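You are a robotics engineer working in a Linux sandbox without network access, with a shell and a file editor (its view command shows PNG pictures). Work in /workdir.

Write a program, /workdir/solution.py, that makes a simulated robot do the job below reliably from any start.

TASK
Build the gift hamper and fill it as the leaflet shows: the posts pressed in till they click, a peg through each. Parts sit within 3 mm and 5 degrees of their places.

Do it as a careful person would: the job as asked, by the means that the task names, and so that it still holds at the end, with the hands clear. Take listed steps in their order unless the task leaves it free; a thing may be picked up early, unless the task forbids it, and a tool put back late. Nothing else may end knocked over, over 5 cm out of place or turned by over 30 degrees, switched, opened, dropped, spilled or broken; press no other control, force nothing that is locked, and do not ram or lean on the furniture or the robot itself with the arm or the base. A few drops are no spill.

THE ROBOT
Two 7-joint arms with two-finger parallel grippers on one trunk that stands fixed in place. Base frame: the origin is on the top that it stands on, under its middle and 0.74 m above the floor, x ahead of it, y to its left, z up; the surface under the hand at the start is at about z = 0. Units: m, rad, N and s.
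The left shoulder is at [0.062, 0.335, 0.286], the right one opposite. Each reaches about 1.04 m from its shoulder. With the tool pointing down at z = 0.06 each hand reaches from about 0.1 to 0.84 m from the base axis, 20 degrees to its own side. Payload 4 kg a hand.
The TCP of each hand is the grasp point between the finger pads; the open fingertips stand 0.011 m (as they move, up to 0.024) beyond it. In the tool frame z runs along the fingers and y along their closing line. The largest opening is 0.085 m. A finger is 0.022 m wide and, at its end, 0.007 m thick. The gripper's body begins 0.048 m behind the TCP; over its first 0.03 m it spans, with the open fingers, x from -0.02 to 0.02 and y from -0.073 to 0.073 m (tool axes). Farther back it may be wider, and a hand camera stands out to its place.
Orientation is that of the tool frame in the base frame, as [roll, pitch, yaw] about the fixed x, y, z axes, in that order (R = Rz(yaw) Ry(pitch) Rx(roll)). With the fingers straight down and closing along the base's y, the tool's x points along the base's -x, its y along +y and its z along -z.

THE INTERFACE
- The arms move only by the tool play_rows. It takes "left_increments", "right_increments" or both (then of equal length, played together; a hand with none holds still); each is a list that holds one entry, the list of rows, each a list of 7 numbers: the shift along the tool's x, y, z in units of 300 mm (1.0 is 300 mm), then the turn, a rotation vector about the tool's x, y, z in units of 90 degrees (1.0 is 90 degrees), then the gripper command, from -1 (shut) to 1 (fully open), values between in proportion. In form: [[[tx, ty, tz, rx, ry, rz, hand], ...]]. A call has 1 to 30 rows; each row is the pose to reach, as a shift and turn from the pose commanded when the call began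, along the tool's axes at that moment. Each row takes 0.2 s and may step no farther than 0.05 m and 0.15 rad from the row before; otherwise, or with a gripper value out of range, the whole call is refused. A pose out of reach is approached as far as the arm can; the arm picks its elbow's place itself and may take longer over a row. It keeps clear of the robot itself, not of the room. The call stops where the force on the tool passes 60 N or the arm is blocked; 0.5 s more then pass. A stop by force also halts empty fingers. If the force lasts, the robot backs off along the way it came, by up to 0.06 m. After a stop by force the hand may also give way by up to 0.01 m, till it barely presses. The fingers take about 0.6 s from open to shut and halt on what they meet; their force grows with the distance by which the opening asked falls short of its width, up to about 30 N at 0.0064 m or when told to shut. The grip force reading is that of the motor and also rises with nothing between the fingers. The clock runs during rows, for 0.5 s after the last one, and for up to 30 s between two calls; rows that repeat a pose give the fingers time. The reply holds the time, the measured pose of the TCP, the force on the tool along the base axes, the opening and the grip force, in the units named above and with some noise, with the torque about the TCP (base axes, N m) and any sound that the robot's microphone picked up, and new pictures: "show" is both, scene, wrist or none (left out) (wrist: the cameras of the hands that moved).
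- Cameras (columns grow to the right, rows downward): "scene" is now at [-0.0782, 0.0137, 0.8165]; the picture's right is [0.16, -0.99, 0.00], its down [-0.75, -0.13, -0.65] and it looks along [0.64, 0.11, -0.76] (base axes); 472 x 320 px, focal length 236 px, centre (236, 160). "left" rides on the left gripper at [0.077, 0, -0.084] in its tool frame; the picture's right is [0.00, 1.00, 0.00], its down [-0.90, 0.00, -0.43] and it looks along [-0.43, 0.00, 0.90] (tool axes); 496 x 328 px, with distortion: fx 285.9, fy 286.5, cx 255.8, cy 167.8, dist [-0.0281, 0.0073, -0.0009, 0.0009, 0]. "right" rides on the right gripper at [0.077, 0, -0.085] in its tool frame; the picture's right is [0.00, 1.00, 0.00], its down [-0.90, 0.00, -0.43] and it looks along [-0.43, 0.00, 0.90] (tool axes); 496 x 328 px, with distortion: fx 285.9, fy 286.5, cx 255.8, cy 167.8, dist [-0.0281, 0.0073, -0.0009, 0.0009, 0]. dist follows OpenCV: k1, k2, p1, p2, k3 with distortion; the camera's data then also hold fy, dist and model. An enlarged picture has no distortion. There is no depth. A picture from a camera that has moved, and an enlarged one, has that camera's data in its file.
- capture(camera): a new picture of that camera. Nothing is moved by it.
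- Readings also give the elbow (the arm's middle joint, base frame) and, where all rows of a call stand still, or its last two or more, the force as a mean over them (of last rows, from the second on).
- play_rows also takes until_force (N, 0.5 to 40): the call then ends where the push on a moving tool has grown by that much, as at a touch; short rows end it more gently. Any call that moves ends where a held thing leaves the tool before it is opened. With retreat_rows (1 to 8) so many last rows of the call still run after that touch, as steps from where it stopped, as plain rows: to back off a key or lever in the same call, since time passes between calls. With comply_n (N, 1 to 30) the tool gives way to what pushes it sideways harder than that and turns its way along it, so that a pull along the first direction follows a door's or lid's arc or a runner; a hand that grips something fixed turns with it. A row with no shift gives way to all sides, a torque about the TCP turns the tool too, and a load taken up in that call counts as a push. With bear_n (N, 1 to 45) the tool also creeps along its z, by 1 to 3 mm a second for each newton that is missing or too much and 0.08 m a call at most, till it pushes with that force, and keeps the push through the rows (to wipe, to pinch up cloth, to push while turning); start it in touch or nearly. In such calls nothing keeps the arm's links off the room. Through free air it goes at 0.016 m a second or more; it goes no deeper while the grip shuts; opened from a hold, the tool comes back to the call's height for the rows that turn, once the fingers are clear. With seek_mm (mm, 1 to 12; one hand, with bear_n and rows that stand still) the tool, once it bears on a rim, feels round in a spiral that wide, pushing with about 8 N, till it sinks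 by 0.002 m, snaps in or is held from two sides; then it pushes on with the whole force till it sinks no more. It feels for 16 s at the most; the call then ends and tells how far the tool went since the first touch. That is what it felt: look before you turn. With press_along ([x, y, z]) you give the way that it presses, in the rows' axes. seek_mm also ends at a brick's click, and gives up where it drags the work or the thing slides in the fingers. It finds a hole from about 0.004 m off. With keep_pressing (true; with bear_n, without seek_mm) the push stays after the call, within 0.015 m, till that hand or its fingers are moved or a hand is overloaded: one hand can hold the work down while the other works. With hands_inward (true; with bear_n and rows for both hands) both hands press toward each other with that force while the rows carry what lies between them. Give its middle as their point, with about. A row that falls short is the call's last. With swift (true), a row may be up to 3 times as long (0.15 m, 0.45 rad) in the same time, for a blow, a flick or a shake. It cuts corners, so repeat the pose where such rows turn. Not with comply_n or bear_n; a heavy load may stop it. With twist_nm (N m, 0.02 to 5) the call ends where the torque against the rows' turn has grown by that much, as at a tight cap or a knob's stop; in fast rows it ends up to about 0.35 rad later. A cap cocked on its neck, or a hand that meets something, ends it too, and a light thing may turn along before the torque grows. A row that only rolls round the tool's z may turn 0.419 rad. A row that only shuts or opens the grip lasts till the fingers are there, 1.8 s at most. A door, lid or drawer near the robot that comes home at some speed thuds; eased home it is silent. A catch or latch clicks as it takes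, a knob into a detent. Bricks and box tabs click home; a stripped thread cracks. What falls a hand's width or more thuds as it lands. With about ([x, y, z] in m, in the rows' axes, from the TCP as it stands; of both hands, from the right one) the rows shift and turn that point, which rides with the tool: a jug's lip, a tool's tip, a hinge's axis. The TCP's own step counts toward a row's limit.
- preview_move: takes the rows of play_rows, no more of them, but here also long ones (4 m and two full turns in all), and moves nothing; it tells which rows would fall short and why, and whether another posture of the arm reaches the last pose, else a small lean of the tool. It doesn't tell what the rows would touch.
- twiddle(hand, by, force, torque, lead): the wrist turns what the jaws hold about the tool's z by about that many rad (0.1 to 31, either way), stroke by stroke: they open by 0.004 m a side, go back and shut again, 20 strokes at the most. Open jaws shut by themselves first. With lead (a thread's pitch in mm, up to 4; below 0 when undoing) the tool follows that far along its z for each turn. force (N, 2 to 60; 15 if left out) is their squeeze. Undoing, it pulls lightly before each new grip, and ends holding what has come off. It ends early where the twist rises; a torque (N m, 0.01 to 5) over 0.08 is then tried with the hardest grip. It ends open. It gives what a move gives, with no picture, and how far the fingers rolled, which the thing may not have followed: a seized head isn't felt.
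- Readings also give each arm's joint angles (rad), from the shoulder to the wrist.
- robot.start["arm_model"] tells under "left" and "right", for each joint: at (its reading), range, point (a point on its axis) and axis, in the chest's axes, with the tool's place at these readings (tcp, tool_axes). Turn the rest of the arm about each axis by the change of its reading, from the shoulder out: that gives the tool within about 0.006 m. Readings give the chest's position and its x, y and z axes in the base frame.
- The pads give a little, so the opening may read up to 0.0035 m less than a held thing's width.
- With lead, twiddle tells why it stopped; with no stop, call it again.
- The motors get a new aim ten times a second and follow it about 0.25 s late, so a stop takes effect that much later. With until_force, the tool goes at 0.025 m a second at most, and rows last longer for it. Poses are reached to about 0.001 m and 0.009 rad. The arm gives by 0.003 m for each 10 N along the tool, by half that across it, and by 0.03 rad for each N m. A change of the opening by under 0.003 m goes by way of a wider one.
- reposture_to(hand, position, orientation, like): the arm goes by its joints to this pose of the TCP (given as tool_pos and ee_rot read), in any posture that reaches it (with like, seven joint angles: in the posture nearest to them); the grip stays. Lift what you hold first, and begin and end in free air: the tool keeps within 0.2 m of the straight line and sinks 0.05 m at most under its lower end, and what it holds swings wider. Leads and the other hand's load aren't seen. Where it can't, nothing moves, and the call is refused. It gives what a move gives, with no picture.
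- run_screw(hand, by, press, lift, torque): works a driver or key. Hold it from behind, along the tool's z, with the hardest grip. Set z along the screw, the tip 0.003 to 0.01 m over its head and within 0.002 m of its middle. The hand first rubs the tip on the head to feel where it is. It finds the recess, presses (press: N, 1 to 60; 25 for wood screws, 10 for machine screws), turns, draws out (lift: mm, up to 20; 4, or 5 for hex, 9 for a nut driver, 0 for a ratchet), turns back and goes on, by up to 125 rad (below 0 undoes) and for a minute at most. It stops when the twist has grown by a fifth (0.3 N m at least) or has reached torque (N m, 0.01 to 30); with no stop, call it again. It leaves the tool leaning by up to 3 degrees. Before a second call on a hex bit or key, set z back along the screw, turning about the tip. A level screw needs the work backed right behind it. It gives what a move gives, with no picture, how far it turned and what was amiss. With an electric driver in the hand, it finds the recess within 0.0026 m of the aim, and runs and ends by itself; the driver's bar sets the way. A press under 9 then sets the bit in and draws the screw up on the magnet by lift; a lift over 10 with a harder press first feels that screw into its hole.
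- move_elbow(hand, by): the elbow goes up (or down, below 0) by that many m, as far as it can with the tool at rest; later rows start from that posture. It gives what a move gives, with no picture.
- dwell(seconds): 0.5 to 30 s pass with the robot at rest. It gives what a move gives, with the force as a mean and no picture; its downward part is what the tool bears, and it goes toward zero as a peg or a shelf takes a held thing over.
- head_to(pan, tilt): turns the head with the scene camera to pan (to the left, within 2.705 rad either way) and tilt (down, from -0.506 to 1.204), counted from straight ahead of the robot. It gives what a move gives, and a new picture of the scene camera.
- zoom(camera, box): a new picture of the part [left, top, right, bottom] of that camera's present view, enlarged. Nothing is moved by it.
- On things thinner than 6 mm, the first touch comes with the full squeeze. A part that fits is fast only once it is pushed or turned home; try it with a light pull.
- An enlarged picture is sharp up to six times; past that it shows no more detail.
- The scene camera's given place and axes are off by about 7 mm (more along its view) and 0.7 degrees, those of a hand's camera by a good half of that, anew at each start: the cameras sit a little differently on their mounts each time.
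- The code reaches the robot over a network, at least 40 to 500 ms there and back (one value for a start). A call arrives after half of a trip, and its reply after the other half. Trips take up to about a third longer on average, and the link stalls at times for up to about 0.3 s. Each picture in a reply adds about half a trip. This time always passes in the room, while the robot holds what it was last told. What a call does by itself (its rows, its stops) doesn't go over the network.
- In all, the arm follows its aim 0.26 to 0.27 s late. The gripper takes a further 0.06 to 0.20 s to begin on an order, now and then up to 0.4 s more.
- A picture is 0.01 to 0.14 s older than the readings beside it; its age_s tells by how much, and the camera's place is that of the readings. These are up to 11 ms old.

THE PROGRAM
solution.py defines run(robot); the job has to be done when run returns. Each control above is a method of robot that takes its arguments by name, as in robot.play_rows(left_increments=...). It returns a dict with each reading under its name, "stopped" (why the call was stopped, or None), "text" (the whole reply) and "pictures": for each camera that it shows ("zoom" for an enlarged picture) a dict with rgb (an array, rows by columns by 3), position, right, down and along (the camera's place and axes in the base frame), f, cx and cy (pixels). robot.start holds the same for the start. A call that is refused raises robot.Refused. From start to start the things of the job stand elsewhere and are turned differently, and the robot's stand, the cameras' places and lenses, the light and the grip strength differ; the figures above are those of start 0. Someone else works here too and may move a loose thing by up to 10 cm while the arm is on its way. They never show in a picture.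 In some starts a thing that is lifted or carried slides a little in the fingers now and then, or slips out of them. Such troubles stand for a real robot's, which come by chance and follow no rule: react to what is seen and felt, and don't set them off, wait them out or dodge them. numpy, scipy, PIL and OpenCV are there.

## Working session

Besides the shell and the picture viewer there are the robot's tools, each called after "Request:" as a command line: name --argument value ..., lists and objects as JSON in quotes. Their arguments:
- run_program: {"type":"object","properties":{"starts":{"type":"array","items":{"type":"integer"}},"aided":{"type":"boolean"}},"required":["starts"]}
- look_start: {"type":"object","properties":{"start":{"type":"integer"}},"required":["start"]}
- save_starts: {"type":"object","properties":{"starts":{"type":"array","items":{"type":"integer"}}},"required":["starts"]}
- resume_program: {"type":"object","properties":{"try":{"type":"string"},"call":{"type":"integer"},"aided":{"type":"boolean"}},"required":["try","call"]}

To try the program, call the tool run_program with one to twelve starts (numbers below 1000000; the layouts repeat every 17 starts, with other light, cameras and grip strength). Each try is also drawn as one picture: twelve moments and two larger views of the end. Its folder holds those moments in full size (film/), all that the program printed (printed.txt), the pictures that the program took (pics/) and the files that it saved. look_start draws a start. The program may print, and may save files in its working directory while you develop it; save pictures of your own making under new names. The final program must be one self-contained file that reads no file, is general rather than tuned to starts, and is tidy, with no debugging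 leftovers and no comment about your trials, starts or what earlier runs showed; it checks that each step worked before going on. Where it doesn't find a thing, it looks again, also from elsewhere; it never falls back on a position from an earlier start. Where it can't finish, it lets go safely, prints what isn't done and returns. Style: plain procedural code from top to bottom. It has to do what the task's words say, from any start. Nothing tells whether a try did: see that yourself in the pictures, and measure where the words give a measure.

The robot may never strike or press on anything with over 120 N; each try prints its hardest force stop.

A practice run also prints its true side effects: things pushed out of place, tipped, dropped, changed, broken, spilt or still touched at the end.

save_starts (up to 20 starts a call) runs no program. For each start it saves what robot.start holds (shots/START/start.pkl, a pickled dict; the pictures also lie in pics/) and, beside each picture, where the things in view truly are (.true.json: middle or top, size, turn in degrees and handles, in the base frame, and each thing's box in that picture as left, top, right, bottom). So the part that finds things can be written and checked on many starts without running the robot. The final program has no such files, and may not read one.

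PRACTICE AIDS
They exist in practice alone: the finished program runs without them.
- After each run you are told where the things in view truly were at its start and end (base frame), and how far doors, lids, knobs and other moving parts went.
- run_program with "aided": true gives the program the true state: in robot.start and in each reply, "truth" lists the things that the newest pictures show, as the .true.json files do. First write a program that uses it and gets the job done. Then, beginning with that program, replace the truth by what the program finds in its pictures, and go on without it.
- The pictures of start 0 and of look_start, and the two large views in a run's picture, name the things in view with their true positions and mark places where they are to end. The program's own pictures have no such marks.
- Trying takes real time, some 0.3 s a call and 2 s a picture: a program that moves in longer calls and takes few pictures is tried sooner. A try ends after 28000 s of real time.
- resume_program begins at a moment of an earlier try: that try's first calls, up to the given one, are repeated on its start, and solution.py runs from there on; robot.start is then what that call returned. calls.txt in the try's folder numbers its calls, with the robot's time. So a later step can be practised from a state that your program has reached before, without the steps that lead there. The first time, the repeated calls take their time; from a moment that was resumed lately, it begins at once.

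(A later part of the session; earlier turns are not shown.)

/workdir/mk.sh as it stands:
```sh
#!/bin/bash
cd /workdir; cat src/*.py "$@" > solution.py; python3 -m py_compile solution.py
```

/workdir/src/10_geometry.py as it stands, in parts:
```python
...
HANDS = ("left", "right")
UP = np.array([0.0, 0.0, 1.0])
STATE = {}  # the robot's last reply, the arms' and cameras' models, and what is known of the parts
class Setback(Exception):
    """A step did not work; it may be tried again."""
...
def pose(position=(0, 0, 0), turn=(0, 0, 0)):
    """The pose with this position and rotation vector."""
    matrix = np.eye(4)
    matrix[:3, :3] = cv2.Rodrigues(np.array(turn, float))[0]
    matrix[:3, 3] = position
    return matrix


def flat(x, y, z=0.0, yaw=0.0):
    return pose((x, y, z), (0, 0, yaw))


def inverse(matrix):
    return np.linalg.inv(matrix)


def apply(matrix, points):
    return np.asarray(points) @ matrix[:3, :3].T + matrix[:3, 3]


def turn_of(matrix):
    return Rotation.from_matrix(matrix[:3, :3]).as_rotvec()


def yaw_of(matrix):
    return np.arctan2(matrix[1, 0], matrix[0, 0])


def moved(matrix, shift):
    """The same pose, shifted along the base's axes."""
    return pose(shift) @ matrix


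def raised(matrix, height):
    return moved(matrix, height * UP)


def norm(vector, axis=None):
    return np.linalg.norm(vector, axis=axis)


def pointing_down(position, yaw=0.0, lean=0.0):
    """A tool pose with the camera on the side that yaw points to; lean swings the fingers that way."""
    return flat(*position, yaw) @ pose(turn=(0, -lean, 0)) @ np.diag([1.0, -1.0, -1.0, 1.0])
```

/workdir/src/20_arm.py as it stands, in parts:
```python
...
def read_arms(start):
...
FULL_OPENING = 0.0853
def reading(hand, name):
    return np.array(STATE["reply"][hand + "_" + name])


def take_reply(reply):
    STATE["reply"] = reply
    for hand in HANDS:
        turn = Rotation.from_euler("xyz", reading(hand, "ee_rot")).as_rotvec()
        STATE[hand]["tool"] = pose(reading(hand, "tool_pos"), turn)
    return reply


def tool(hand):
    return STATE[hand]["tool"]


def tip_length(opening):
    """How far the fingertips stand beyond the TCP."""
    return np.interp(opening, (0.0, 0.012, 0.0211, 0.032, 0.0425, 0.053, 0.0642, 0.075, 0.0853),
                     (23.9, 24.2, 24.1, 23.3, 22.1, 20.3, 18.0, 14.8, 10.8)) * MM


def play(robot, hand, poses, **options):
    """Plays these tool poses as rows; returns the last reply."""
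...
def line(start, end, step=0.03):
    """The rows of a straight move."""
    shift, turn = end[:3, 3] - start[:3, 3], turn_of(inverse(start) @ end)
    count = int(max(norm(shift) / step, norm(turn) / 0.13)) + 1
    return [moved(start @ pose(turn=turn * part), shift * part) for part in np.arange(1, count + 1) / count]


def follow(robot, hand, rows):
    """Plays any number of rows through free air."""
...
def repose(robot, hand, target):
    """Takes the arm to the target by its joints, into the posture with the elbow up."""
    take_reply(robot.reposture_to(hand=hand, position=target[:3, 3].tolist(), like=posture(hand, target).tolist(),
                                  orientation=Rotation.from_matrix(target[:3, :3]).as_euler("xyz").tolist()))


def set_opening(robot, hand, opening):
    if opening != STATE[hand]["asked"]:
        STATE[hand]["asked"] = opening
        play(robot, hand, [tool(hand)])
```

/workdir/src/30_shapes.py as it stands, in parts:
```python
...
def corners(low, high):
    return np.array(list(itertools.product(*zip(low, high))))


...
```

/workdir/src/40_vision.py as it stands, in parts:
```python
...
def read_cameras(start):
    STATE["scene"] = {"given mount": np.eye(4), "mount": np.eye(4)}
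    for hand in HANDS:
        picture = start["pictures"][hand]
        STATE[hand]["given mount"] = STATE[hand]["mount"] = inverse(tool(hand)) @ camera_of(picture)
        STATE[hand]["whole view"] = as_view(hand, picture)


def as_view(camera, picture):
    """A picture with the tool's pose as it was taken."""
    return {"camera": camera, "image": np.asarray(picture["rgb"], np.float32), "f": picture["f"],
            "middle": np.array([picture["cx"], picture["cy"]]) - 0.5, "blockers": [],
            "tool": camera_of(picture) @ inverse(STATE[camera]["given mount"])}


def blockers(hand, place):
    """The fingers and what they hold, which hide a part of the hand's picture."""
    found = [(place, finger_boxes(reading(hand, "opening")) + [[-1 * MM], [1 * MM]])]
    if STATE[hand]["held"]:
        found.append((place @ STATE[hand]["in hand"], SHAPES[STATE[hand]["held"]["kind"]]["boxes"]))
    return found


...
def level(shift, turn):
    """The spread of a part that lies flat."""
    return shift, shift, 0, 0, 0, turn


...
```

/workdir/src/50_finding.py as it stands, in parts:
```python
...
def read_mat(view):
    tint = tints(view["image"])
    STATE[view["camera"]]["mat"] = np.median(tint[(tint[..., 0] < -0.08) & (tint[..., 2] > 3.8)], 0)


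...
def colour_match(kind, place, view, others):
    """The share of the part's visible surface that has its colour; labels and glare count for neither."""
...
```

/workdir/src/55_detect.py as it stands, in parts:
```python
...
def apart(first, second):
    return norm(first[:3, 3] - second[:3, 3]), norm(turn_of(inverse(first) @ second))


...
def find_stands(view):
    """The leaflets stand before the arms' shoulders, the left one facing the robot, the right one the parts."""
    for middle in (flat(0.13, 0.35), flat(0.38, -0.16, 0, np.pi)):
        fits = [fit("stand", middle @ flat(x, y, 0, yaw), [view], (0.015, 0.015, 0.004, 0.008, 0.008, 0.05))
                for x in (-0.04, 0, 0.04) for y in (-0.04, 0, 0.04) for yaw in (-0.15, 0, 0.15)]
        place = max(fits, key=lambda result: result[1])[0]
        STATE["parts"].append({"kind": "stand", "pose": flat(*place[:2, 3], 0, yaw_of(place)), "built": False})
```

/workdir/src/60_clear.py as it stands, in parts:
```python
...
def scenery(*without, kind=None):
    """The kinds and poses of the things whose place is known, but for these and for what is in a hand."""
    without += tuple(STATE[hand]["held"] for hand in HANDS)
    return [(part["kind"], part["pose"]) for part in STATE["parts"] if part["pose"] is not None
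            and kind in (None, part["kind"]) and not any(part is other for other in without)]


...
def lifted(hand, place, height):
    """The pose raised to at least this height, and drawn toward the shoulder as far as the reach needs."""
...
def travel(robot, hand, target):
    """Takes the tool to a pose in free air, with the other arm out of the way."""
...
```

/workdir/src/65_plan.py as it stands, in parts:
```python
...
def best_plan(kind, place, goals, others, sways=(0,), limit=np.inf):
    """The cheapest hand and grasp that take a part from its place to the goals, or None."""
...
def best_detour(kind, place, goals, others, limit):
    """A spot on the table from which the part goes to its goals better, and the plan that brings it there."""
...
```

```bash
cd /workdir && cat > src/70_sight.py <<'E'


# ---------------------------------------------------------------- keeping track of the parts

LARGE = ("plinth", "deep tray", "shallow tray", "lid", "rack", "rail", "post", "red bar", "green bar", "blue bar")
SMALL = ("dark jar", "pale jar", "peg")
OUTSIDE = ("plinth", "deep tray", "shallow tray", "lid", "post", "rail")  # what shows of the hamper
LOOKOUTS = (("left", 0.26), ("left", 0.52), ("right", 0.0), ("right", -0.28))


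def lookout(y):
    return pointing_down((0.58, y, 0.34), 0, 0.38)


def first_survey(robot):
    """Looks the table over, finds the parts, and finds how the cameras sit on the hands."""
    find_stands(as_view("scene", robot.start["pictures"]["scene"]))
    views = []
    for hand, ys in (("left", (0.26, 0.52)), ("right", (0.0, -0.28))):
        repose(robot, hand, lookout(ys[1] if hand == "left" else ys[0]))
    for hand, y in (("left", 0.52), ("right", 0.0), ("right", -0.28), ("left", 0.26)):
        follow(robot, hand, line(tool(hand), lookout(y)) + [lookout(y)])
        views.append(look(robot, hand))
    for view in views[:2]:
        read_mat(view)
        seat_camera(view)
    detect(views, LARGE)
    found = [part for part in STATE["parts"] if part["pose"] is not None and part["kind"] in LARGE]
    for part, place in zip(found, fit_mounts([(part["kind"], part["pose"]) for part in found], views)):
        part["pose"] = place
    detect(views, SMALL)
    detect_dividers(views)
    STATE["working"] = "left"


def survey(robot):
    """Looks the table over again for the parts that are missing."""
    views = []
    for hand, y in LOOKOUTS:
        travel(robot, hand, lookout(y))
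        set_opening(robot, hand, FULL_OPENING)
        views.append(look(robot, hand))
    detect(views, LARGE)
    detect(views, SMALL)
    detect_dividers(views)


def seen_well(kind, place, support, view, others):
    return support > 0.4 and colour_match(kind, place, view, others) > 0.4


def sight(robot, hand, part, spread):
    """Measures a loose part anew; it counts as missing if it is not there."""
    kind, others = part["kind"], scenery(part)
    view = look(robot, hand, (kind, part["pose"]))
    place, support = fit(kind, part["pose"], [view], level(spread, 10 * spread), others)
    if not seen_well(kind, place, support, view, others):
        part["pose"] = None
        raise Setback(f"the {kind} is not where it was")
    part["pose"] = place


def sight_load(view, slack):
    """Measures how the part lies in the fingers; it may have slid between the pads by the slack."""
    hand = view["camera"]
    kind, bare = STATE[hand]["held"]["kind"], {**view, "blockers": view["blockers"][:1]}
    pads = view["tool"] @ pose((0, 0, tip_length(reading(hand, "opening")) - 0.007))
    spread = (slack, 0.0004, slack, 0.002 + 4 * slack, 15 * slack, 0.002 + 3 * slack)
    place, support = fit(kind, view["tool"] @ STATE[hand]["in hand"], [bare], spread, (), pads)
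    if not seen_well(kind, place, support, bare, []):
        raise Setback(f"the {kind} is not in the hand")
    STATE[hand]["in hand"] = inverse(view["tool"]) @ place
    view["blockers"] = blockers(hand, view["tool"])


def built(*kinds):
    return [part for part in STATE["parts"] if part["built"] and (part["kind"] in kinds or not kinds)]


def put_hamper(place):
    for part in built():
        part["pose"] = place @ part["seat"]


def add_to_hamper(part, seat):
    """Notes the part as built in, and draws the hamper's shape anew."""
    part.update(built=True, seat=seat)
    put_hamper(built("plinth")[0]["pose"])
    pieces = [(SHAPES[piece["kind"]], piece["seat"]) for piece in built(*OUTSIDE)]
    boxes = np.concatenate([np.sort(apply(at, model["boxes"]), 1) for model, at in pieces])
    SHAPES["hamper"] = {"boxes": boxes, "corners": corners(boxes.min((0, 1)), boxes.max((0, 1))),
                        "points": np.concatenate([apply(at, model["points"]) for model, at in pieces]),
                        **{key: np.concatenate([model[key] @ at[:3, :3].T for model, at in pieces])
                           for key in ("tangents", "outward")}}


def hamper():
    return built("plinth")[0]["pose"]


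def sight_hamper(views, spread):
    """Measures the hamper anew as a whole."""
    place = flat(*hamper()[:2, 3], 0, yaw_of(hamper()))
    place, support = fit("hamper", place, views, (spread, spread, 0.0008, 0.002, 0.002, 6 * spread),
                         scenery(*built(*OUTSIDE)))
    if support < 0.35:
        raise Setback("the hamper is not where it was")
    put_hamper(place)


def sight_seat(views, job):
    """Where the step's part has to go, by the very parts that it goes into."""
    mates = built(job["mate"])
    if job["kind"] == "peg":
        mates = [min(mates, key=lambda mate: apart(mate["seat"], job["seat"])[0])]
    seats = []
    for mate in mates:
        spread = (0.0007, 0.0007, 0.0004, 0.001, 0.001, 0.005)
        place = fit(mate["kind"], mate["pose"], views, spread, scenery(mate))[0]
        seats.append(place @ inverse(mate["seat"]))
    if len(seats) == 2:
        first, second = (apply(seat, mate["seat"][:3, 3] + 0.085 * UP) for seat, mate in zip(seats, mates))
        way = (second - first) * np.sign((second - first) @ hamper()[:3, 0])
        return flat(*(first + second)[:2] / 2, (hamper() @ job["seat"])[2, 3], np.arctan2(way[1], way[0]))
    return seats[0] @ job["seat"]
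E
cat > src/80_handle.py <<'E'


# ---------------------------------------------------------------- taking and seating

def load_pose(hand):
    return tool(hand) @ STATE[hand]["in hand"]


def shift_to(robot, hand, target):
    follow(robot, hand, line(tool(hand), target, 0.015) + [target])


def line_up(robot, hand, target, points, tolerance):
    """Moves to the target till these points of the tool's frame are within the tolerance of their places."""
    for attempt in range(10):
        shift_to(robot, hand, target)
        miss = norm((apply(tool(hand), points) - apply(target, points))[:, :2], 1).max()
        if miss < tolerance * (1 + attempt / 6):
            break


def feel(robot, hand, shift, force, step=0.002):
    """Moves by the shift, gently, till it meets this force; tells whether it did."""
    rows = line(tool(hand), moved(tool(hand), shift), max(step, norm(shift) / 28))
    return bool(play(robot, hand, rows, until_force=force)["stopped"])


def take(robot, part, plan):
    """Grips the part, lifts it and measures it in the hand."""
    hand, kind = plan["hand"], part["kind"]
    part["pose"] = part["pose"] @ plan["turn"]
    set_opening(robot, hand, plan["opening"])
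    travel(robot, hand, raised(part["pose"] @ plan["aim"], HOVER))
    sight(robot, hand, part, 0.004)
    tips = apply(part["pose"] @ plan["aim"], (0, 0, tip_length(plan["width"])))
    depth = min(0.03, apply(part["pose"], SHAPES[kind]["corners"])[:, 2].max() - tips[2] + 0.011)
    shift_to(robot, hand, raised(part["pose"] @ plan["aim"], depth))
    sight(robot, hand, part, 0.0015)
    aim = part["pose"] @ plan["aim"]
    line_up(robot, hand, raised(aim, depth), [(0, 0, 0.02), (0.04, 0, 0.02)], 0.0006)
    if feel(robot, hand, (aim - tool(hand))[2, 3] * UP, 5, 0.003):
        if (tool(hand) - aim)[2, 3] > 0.003:
            raise Setback(f"the fingers met something over the {kind}")
        shift_to(robot, hand, raised(tool(hand), 0.0008))
    set_opening(robot, hand, 0.0)
    if not -0.005 < reading(hand, "opening") - plan["width"] < 0.004:
        raise Setback(f"the fingers did not close on the {kind}")
    in_hand = inverse(plan["pose"])
    in_hand[[0, 2], 3] += (inverse(tool(hand)) @ aim)[[0, 2], 3]
    STATE[hand].update({"held": part, "in hand": in_hand, "width": plan["width"]})
    follow(robot, hand, line(tool(hand), raised(tool(hand), 0.02), 0.007) + line(
        raised(tool(hand), 0.02), raised(aim, HOVER), 0.015) + [raised(aim, HOVER)])
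    sight_load(look(robot, hand), 0.0015)


def let_go(robot, hand):
    """Opens the fingers a little and draws the hand up and away."""
    part, place = STATE[hand]["held"], load_pose(hand)
    set_opening(robot, hand, STATE[hand]["width"] + RELEASE)
    part["pose"], STATE[hand]["held"] = place, None
    top = lifted(hand, tool(hand), tool(hand)[2, 3] + HOVER)
    follow(robot, hand, line(tool(hand), raised(tool(hand), 0.02), 0.01) + line(raised(tool(hand), 0.02), top, 0.02))


def set_down(robot, hand, spot):
    """Puts the held part down on the table."""
    part, target = STATE[hand]["held"], spot @ inverse(STATE[hand]["in hand"])
    travel(robot, hand, raised(target, 0.04))
    sight_load(look(robot, hand), 0.003)
    target = spot @ inverse(STATE[hand]["in hand"])
    shift_to(robot, hand, raised(target, 0.006))
    feel(robot, hand, -0.008 * UP, 3, 0.0015)
    let_go(robot, hand)
    part["pose"] = spot


def press(robot, hand, way, force, rows=3, **options):
    along = (tool(hand)[:3, :3].T @ way).tolist()
    return play(robot, hand, [tool(hand)] * rows, bear_n=force, press_along=along, **options)


def seat_part(robot, hand, job):
    """Brings the held part into its seat."""
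    kind = job["kind"]
    way = hamper()[:3, :3] @ job["along"]
    before = pose(-way * (job["way"] + 0.002))
    travel(robot, hand, raised(before @ hamper() @ job["seat"] @ inverse(STATE[hand]["in hand"]), 0.035))
    views = [look(robot, hand)]
    sight_load(views[0], 0.003)
    sight_hamper(views, 0.004)
    shift_to(robot, hand, raised(before @ hamper() @ job["seat"] @ inverse(STATE[hand]["in hand"]), 0.003))
    views.append(look(robot, hand))
    sight_load(views[1], 0.0007)
    sight_hamper(views, 0.001)
    seat = sight_seat(views, job)
    points = apply(STATE[hand]["in hand"], SHAPES[kind]["corners"])
    line_up(robot, hand, before @ seat @ inverse(STATE[hand]["in hand"]), points, 0.0003)

    def left():
        return (seat - load_pose(hand))[:3, 3] @ way - job["drop"]

    if not feel(robot, hand, way * min(0.006, left() + 0.001), 3, 0.001) and left() > 0:
        feel(robot, hand, way * (left() + (0 if job["drop"] else 0.0015)), 4, 0.002)
    if left() > 0.0015:
        press(robot, hand, way, 8, seek_mm=2)
    if left() > 0.0015:
        raise Setback(f"the {kind} did not go in")
    part = STATE[hand]["held"]
    let_go(robot, hand)
    part["pose"] = seat


def check_seated(robot, hand, part, job):
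    """Looks whether the part sits in its place."""
    view = look(robot, hand)
    sight_hamper([view], 0.001)
    seat = hamper() @ job["seat"]
    place, support = fit(part["kind"], seat, [view], (0.0015, 0.0015, 0.001, 0.01, 0.01, 0.015), scenery(part))
    return place, support, inverse(seat) @ place
E
cat > src/90_main.py <<'E'


# ---------------------------------------------------------------- the job

def goals_of(job):
    """The poses through which the part is led at the end, in the base frame."""
    seat, way = raised(hamper() @ job["seat"], job["drop"]), hamper()[:3, :3] @ job["along"]
    return [seat] if job["along"][2] else [moved(seat, -way * part * job["way"]) for part in (1, 0.5, 0)]


def do_step(robot, job):
    kind = job["kind"]
    loose = [part for part in STATE["parts"] if part["kind"] == kind and not part["built"] and part["pose"] is not None]
    part = min(loose, key=lambda part: part["pose"][0, 3])
    sways = (0, 0.04, -0.04, 0.08, -0.08) if "divider" in kind else (0,)
    plan = best_plan(kind, part["pose"], goals_of(job), scenery(part), sways)
    if (plan is None or plan["cost"] > 2) and "divider" not in kind:
        spot, first = best_detour(kind, part["pose"], goals_of(job), scenery(part), plan["cost"] - 1 if plan else 20)
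        if first:
            take(robot, part, first)
            set_down(robot, first["hand"], spot)
            plan = best_plan(kind, part["pose"], goals_of(job), scenery(part))
    take(robot, part, plan)
    seat_part(robot, plan["hand"], job)
    check_seated(robot, plan["hand"], part, job)
    add_to_hamper(part, job["seat"])


def begin(robot):
    read_arms(robot.start)
    take_reply(robot.start)
    read_cameras(robot.start)
    STATE["parts"] = [{"kind": kind, "pose": None, "built": False}
                      for kind in ["plinth", "rack"] + [job["kind"] for job in STEPS]]
    first_survey(robot)
    plinth = STATE["parts"][0]
    if plinth["pose"][:2, 0] @ (-1, 1) < 0:
        plinth["pose"] = plinth["pose"] @ HALF_TURNS[1]
    add_to_hamper(plinth, np.eye(4))


def run(robot):
    begin(robot)
    for job in STEPS:
        do_step(robot, job)
E
cat > dev/tail.py <<'E'


# ================= development instrumentation
import pickle, traceback, time as _time
np.set_printoptions(suppress=True, linewidth=220)
_LOG = open("log.txt", "w"); _FITS = []; _N = [0]; _VIEWS = {}; _SNAP = {}
def L(*a): print(*a, file=_LOG, flush=True)
def V6(d): return f"{(d[:3,3]*1000).round(2)} {(turn_of(d)*1000).round(1)}"
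class _Proxy:
    def __init__(s, r): s.r = r; s.start = r.start; s.Refused = r.Refused
    def __getattr__(s, name):
        def f(**k):
            h = k.get("hand") or k.get("camera") or ("left" if "left_increments" in k else "right")
            try: r = getattr(s.r, name)(**k)
            except s.r.Refused as e:
                L("   REFUSED", name, e); raise
            _N[0] += 1
            if name in ("zoom", "capture"): L(f"   #{_N[0]} {name} {h} {k.get('box')}"); return r
            rows = k.get(h + "_increments", [[]])[0]
            extra = [l for l in r["text"].split("\n") if l and not l.startswith(("left_", "right_", "chest", "head", "time"))]
            opts = {a: (np.round(b, 2).tolist()) for a, b in k.items() if "incre" not in a and a not in ("hand", "like", "position", "orientation", "show")}
            if h in HANDS:
              L(f"   #{_N[0]} t={r['time']:.0f} {h[0]} n={len(rows)}", opts or "", (np.array(r[h+'_tool_pos'])*1000).round(1), "F", r[h+"_force"], "T", r[h+"_ft_torque"], f"o={r[h+'_opening']*1000:.1f}/{r[h+'_grasp_force']:.0f} j3={r[h+'_joint angles'][2]:.2f}", *extra)
            return r
        return f
_look = look
def look(robot, hand, *things):
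    v = _look(robot, hand, *things); v["n"] = _N[0]
    _VIEWS[v["n"]] = {k: (x.astype(np.uint8) if k == "image" else x) for k, x in v.items()}
    return v
_fit = fit; _QUIET = [0]
def fit(kind, place, views, spread, others=(), frame=None):
    p, su = _fit(kind, place, views, spread, others, frame)
    if not _QUIET[0] and "n" in views[0]:
        cm = colour_match(kind, p, views[0], list(others)) if "skin" in SHAPES[kind] else 1
        L(f"  fit[{len(_FITS)}] {kind} v{[v['n'] for v in views]} su={su:.2f} col={cm:.2f} d={V6(inverse(place) @ p)} at {(p[:3,3]*1000).round(1)}")
        _FITS.append(dict(kind=kind, start=place, pose=p, views=[v["n"] for v in views], blockers=[v["blockers"] for v in views], others=list(others), spread=spread, frame=frame, shape=SHAPES[kind] if kind == "hamper" else None))
    return p, su
def _quiet(f):
    def g(*a, **k):
        _QUIET[0] += 1
        try: return f(*a, **k)
        finally: _QUIET[0] -= 1
    return g
detect, detect_dividers, fit_mounts, seat_camera = map(_quiet, (detect, detect_dividers, fit_mounts, seat_camera))
def _traced(f):
    def g(*a, **k):
        L(" >", f.__name__, *[x["kind"] for x in a if isinstance(x, dict) and "kind" in x],
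          *[f"{x['hand']} cost={x['cost']:.1f} open={x['opening']*1000:.0f} grasp={V6(x['pose'])}" for x in a if isinstance(x, dict) and "aim" in x])
        try: return f(*a, **k)
        except Setback as e:
            L(" ! SETBACK in", f.__name__, e); raise
    return g
for _n in ("take", "seat_part", "set_down", "let_go", "check_seated", "survey", "click_post", "recover", "feel_in"):
    if _n in globals(): globals()[_n] = _traced(globals()[_n])
_line_up = line_up
def line_up(robot, hand, target, points, tolerance):
    _line_up(robot, hand, target, points, tolerance)
    L("  lined up", V6(inverse(target) @ tool(hand)))
_do_step = do_step
def do_step(robot, job):
    n = [j is job for j in ALL_STEPS].index(True)
    L(f"STEP {n} {job['kind']} call {_N[0]} cpu {_time.process_time():.0f}")
    _SNAP.setdefault(n, (_N[0], pickle.dumps({k: v for k, v in STATE.items() if k != "reply"})))
    return _do_step(robot, job)
ALL_STEPS = list(STEPS)
_run = run
def run(robot):
    robot = _Proxy(robot)
    try:
        dev_run(robot) if "dev_run" in globals() else _run(robot)
    except Exception:
        L(traceback.format_exc()); print(traceback.format_exc()[-300:])
    L("END call", _N[0], "cpu", _time.process_time())
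    pickle.dump(dict(fits=_FITS, views=_VIEWS, snap=_SNAP, state={k: v for k, v in STATE.items() if k != "reply"}), open("log.pkl", "wb"))
E
cat > dev/x1.py <<'E'
STEPS = STEPS[:4]
E
./mk.sh dev/tail.py dev/x1.py && echo ok
```

```text
ok
```

Request:
run_program --starts '[0]'

```text
start 0: the program ran to its end; ended at 239 s after 121 calls; force stops 0; side effects: none; picture: runs/011_start0/film.png
truly, at the start (base frame, m): hamper plinth middle [0.512, 0.126, 0.008], turned 100.0 degrees; deep hamper tray middle [0.491, 0.374, 0.03], turned 106.0 degrees; shallow hamper tray middle [0.484, -0.096, 0.021], turned 86.0 degrees; long notched divider middle [0.654, 0.087, 0.02], turned 95.0 degrees; short notched divider middle [0.68, 0.089, 0.02], turned 95.0 degrees; plain divider middle [0.732, 0.094, 0.018], turned 95.0 degrees; plain divider middle [0.706, 0.092, 0.018], turned 95.0 degrees; small dark honey jar middle [0.663, 0.355, 0.021], turned 152.0 degrees; small dark honey jar middle [0.78, 0.431, 0.021], turned 68.0 degrees; small pale honey jar middle [0.675, 0.224, 0.021], turned -88.0 degrees; small pale honey jar middle [0.76, 0.31, 0.021], turned -124.0 degrees; red tea bar middle [0.706, 0.559, 0.012], turned -177.0 degrees; green tea bar middle [0.432, 0.561, 0.012], turned -17.0 degrees; blue tea bar middle [0.642, 0.46, 0.012], turned 3.0 degrees; hamper lid middle [0.549, -0.313, 0.014], turned -167.0 degrees; bamboo peg middle [0.699, -0.253, 0.005], turned -108.0 degrees
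truly, at the end (base frame, m): hamper plinth middle [0.511, 0.126, 0.008], turned 101.0 degrees; deep hamper tray middle [0.512, 0.125, 0.041], turned 101.0 degrees; shallow hamper tray middle [0.484, -0.096, 0.021], turned 86.0 degrees; long notched divider middle [0.512, 0.126, 0.035], turned 101.0 degrees; short notched divider middle [0.512, 0.125, 0.035], turned -169.0 degrees; plain divider middle [0.732, 0.094, 0.018], turned 95.0 degrees; plain divider middle [0.706, 0.092, 0.018], turned 95.0 degrees; small dark honey jar middle [0.663, 0.355, 0.021], turned 152.0 degrees; small dark honey jar middle [0.78, 0.431, 0.021], turned 68.0 degrees; small pale honey jar middle [0.675, 0.224, 0.021], turned -88.0 degrees; small pale honey jar middle [0.491, 0.085, 0.041], turned -23.0 degrees; red tea bar middle [0.706, 0.559, 0.012], turned -177.0 degrees; green tea bar middle [0.432, 0.561, 0.012], turned -17.0 degrees; blue tea bar middle [0.642, 0.46, 0.012], turned 3.0 degrees; hamper lid middle [0.549, -0.313, 0.014], turned -167.0 degrees; bamboo peg middle [0.699, -0.253, 0.005], turned -108.0 degrees
```

```bash
cd /workdir && ls -la . src dev && wc -l src/*.py && cat mk.sh
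```

```text
.:
total 4924
drwxr-xr-x  9 agent agent    4096 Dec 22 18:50 .
drwxr-xr-x 22 root  root     4096 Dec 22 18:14 ..
drwxr-xr-x  2 agent agent    4096 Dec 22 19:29 __pycache__
-rw-r--r--  1 agent agent 4915700 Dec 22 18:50 acc.pkl
drwxr-xr-x  2 agent agent    4096 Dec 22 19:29 dev
-rwxr-xr-x  1 agent agent      92 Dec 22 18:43 mk.sh
-rw-r--r--  1 agent agent     573 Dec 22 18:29 mont.py
drwxr-xr-x  2 agent agent    4096 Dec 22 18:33 pics
drwxr-xr-x 25 agent agent    4096 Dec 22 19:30 runs
drwxr-xr-x 19 agent agent    4096 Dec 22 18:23 shots
-rw-r--r--  1 agent agent   69337 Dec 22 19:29 solution.py
drwxr-xr-x  2 agent agent    4096 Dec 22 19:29 src
drwxr-xr-x  3 agent agent    4096 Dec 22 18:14 start0
-rw-r--r--  1 agent agent     578 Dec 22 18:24 tr.py

dev:
total 376108
drwxr-xr-x 2 agent agent      4096 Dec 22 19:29 .
drwxr-xr-x 9 agent agent      4096 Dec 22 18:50 ..
-rw-r--r-- 1 agent agent      4464 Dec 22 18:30 base.py
-rw-r--r-- 1 agent agent      1697 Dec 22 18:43 collect.py
-rw-r--r-- 1 agent agent      3157 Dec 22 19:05 dims.py
-rw-r--r-- 1 agent agent      1117 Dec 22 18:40 e1.py
-rw-r--r-- 1 agent agent      1815 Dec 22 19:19 off.py
-rw-r--r-- 1 agent agent       919 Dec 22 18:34 ortho.py
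-rw-r--r-- 1 agent agent 331540645 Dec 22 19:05 prep.pkl
-rw-r--r-- 1 agent agent      1190 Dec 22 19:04 prep.py
-rw-r--r-- 1 agent agent   5349110 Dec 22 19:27 state0.pkl
-rw-r--r-- 1 agent agent   5349121 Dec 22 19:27 state1.pkl
-rw-r--r-- 1 agent agent   5349117 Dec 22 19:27 state11.pkl
-rw-r--r-- 1 agent agent   5349116 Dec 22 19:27 state13.pkl
-rw-r--r-- 1 agent agent   5349114 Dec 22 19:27 state14.pkl
-rw-r--r-- 1 agent agent   5349107 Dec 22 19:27 state2.pkl
-rw-r--r-- 1 agent agent   5349113 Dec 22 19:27 state4.pkl
-rw-r--r-- 1 agent agent   5349123 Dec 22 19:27 state7.pkl
-rw-r--r-- 1 agent agent   5349128 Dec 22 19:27 state8.pkl
-rw-r--r-- 1 agent agent   5349119 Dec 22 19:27 state9.pkl
-rw-r--r-- 1 agent agent       960 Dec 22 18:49 t1.py
-rw-r--r-- 1 agent agent       551 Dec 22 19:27 t10.py
-rw-r--r-- 1 agent agent      1032 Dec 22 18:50 t2.py
-rw-r--r-- 1 agent agent      1223 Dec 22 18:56 t3.py
-rw-r--r-- 1 agent agent      1647 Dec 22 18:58 t4.py
-rw-r--r-- 1 agent agent      1062 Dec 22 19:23 t5.py
-rw-r--r-- 1 agent agent       143 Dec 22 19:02 t6.py
-rw-r--r-- 1 agent agent      1331 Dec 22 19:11 t7.py
-rw-r--r-- 1 agent agent       960 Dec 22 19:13 t8.py
-rw-r--r-- 1 agent agent      1404 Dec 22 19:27 t9.py
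-rw-r--r-- 1 agent agent      4125 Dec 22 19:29 tail.py
-rw-r--r-- 1 agent agent        18 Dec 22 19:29 x1.py

src:
total 100
drwxr-xr-x 2 agent agent  4096 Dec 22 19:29 .
drwxr-xr-x 9 agent agent  4096 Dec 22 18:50 ..
-rw-r--r-- 1 agent agent  1931 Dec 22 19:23 10_geometry.py
-rw-r--r-- 1 agent agent  5102 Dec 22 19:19 20_arm.py
-rw-r--r-- 1 agent agent  7097 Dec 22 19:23 30_shapes.py
-rw-r--r-- 1 agent agent 13696 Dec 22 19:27 40_vision.py
-rw-r--r-- 1 agent agent  5234 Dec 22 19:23 50_finding.py
-rw-r--r-- 1 agent agent  5314 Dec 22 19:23 55_detect.py
-rw-r--r-- 1 agent agent  5064 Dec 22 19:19 60_clear.py
-rw-r--r-- 1 agent agent  7351 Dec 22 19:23 65_plan.py
-rw-r--r-- 1 agent agent  2013 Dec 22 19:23 68_steps.py
-rw-r--r-- 1 agent agent  5368 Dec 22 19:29 70_sight.py
-rw-r--r-- 1 agent agent  5206 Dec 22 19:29 80_handle.py
-rw-r--r-- 1 agent agent  1818 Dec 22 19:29 90_main.py
   71 src/10_geometry.py
  123 src/20_arm.py
  139 src/30_shapes.py
  258 src/40_vision.py
   93 src/50_finding.py
  102 src/55_detect.py
  112 src/60_clear.py
  140 src/65_plan.py
   38 src/68_steps.py
  125 src/70_sight.py
  119 src/80_handle.py
   45 src/90_main.py
 1365 total
#!/bin/bash
cd /workdir; cat src/*.py "$@" > solution.py; python3 -m py_compile solution.py
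```

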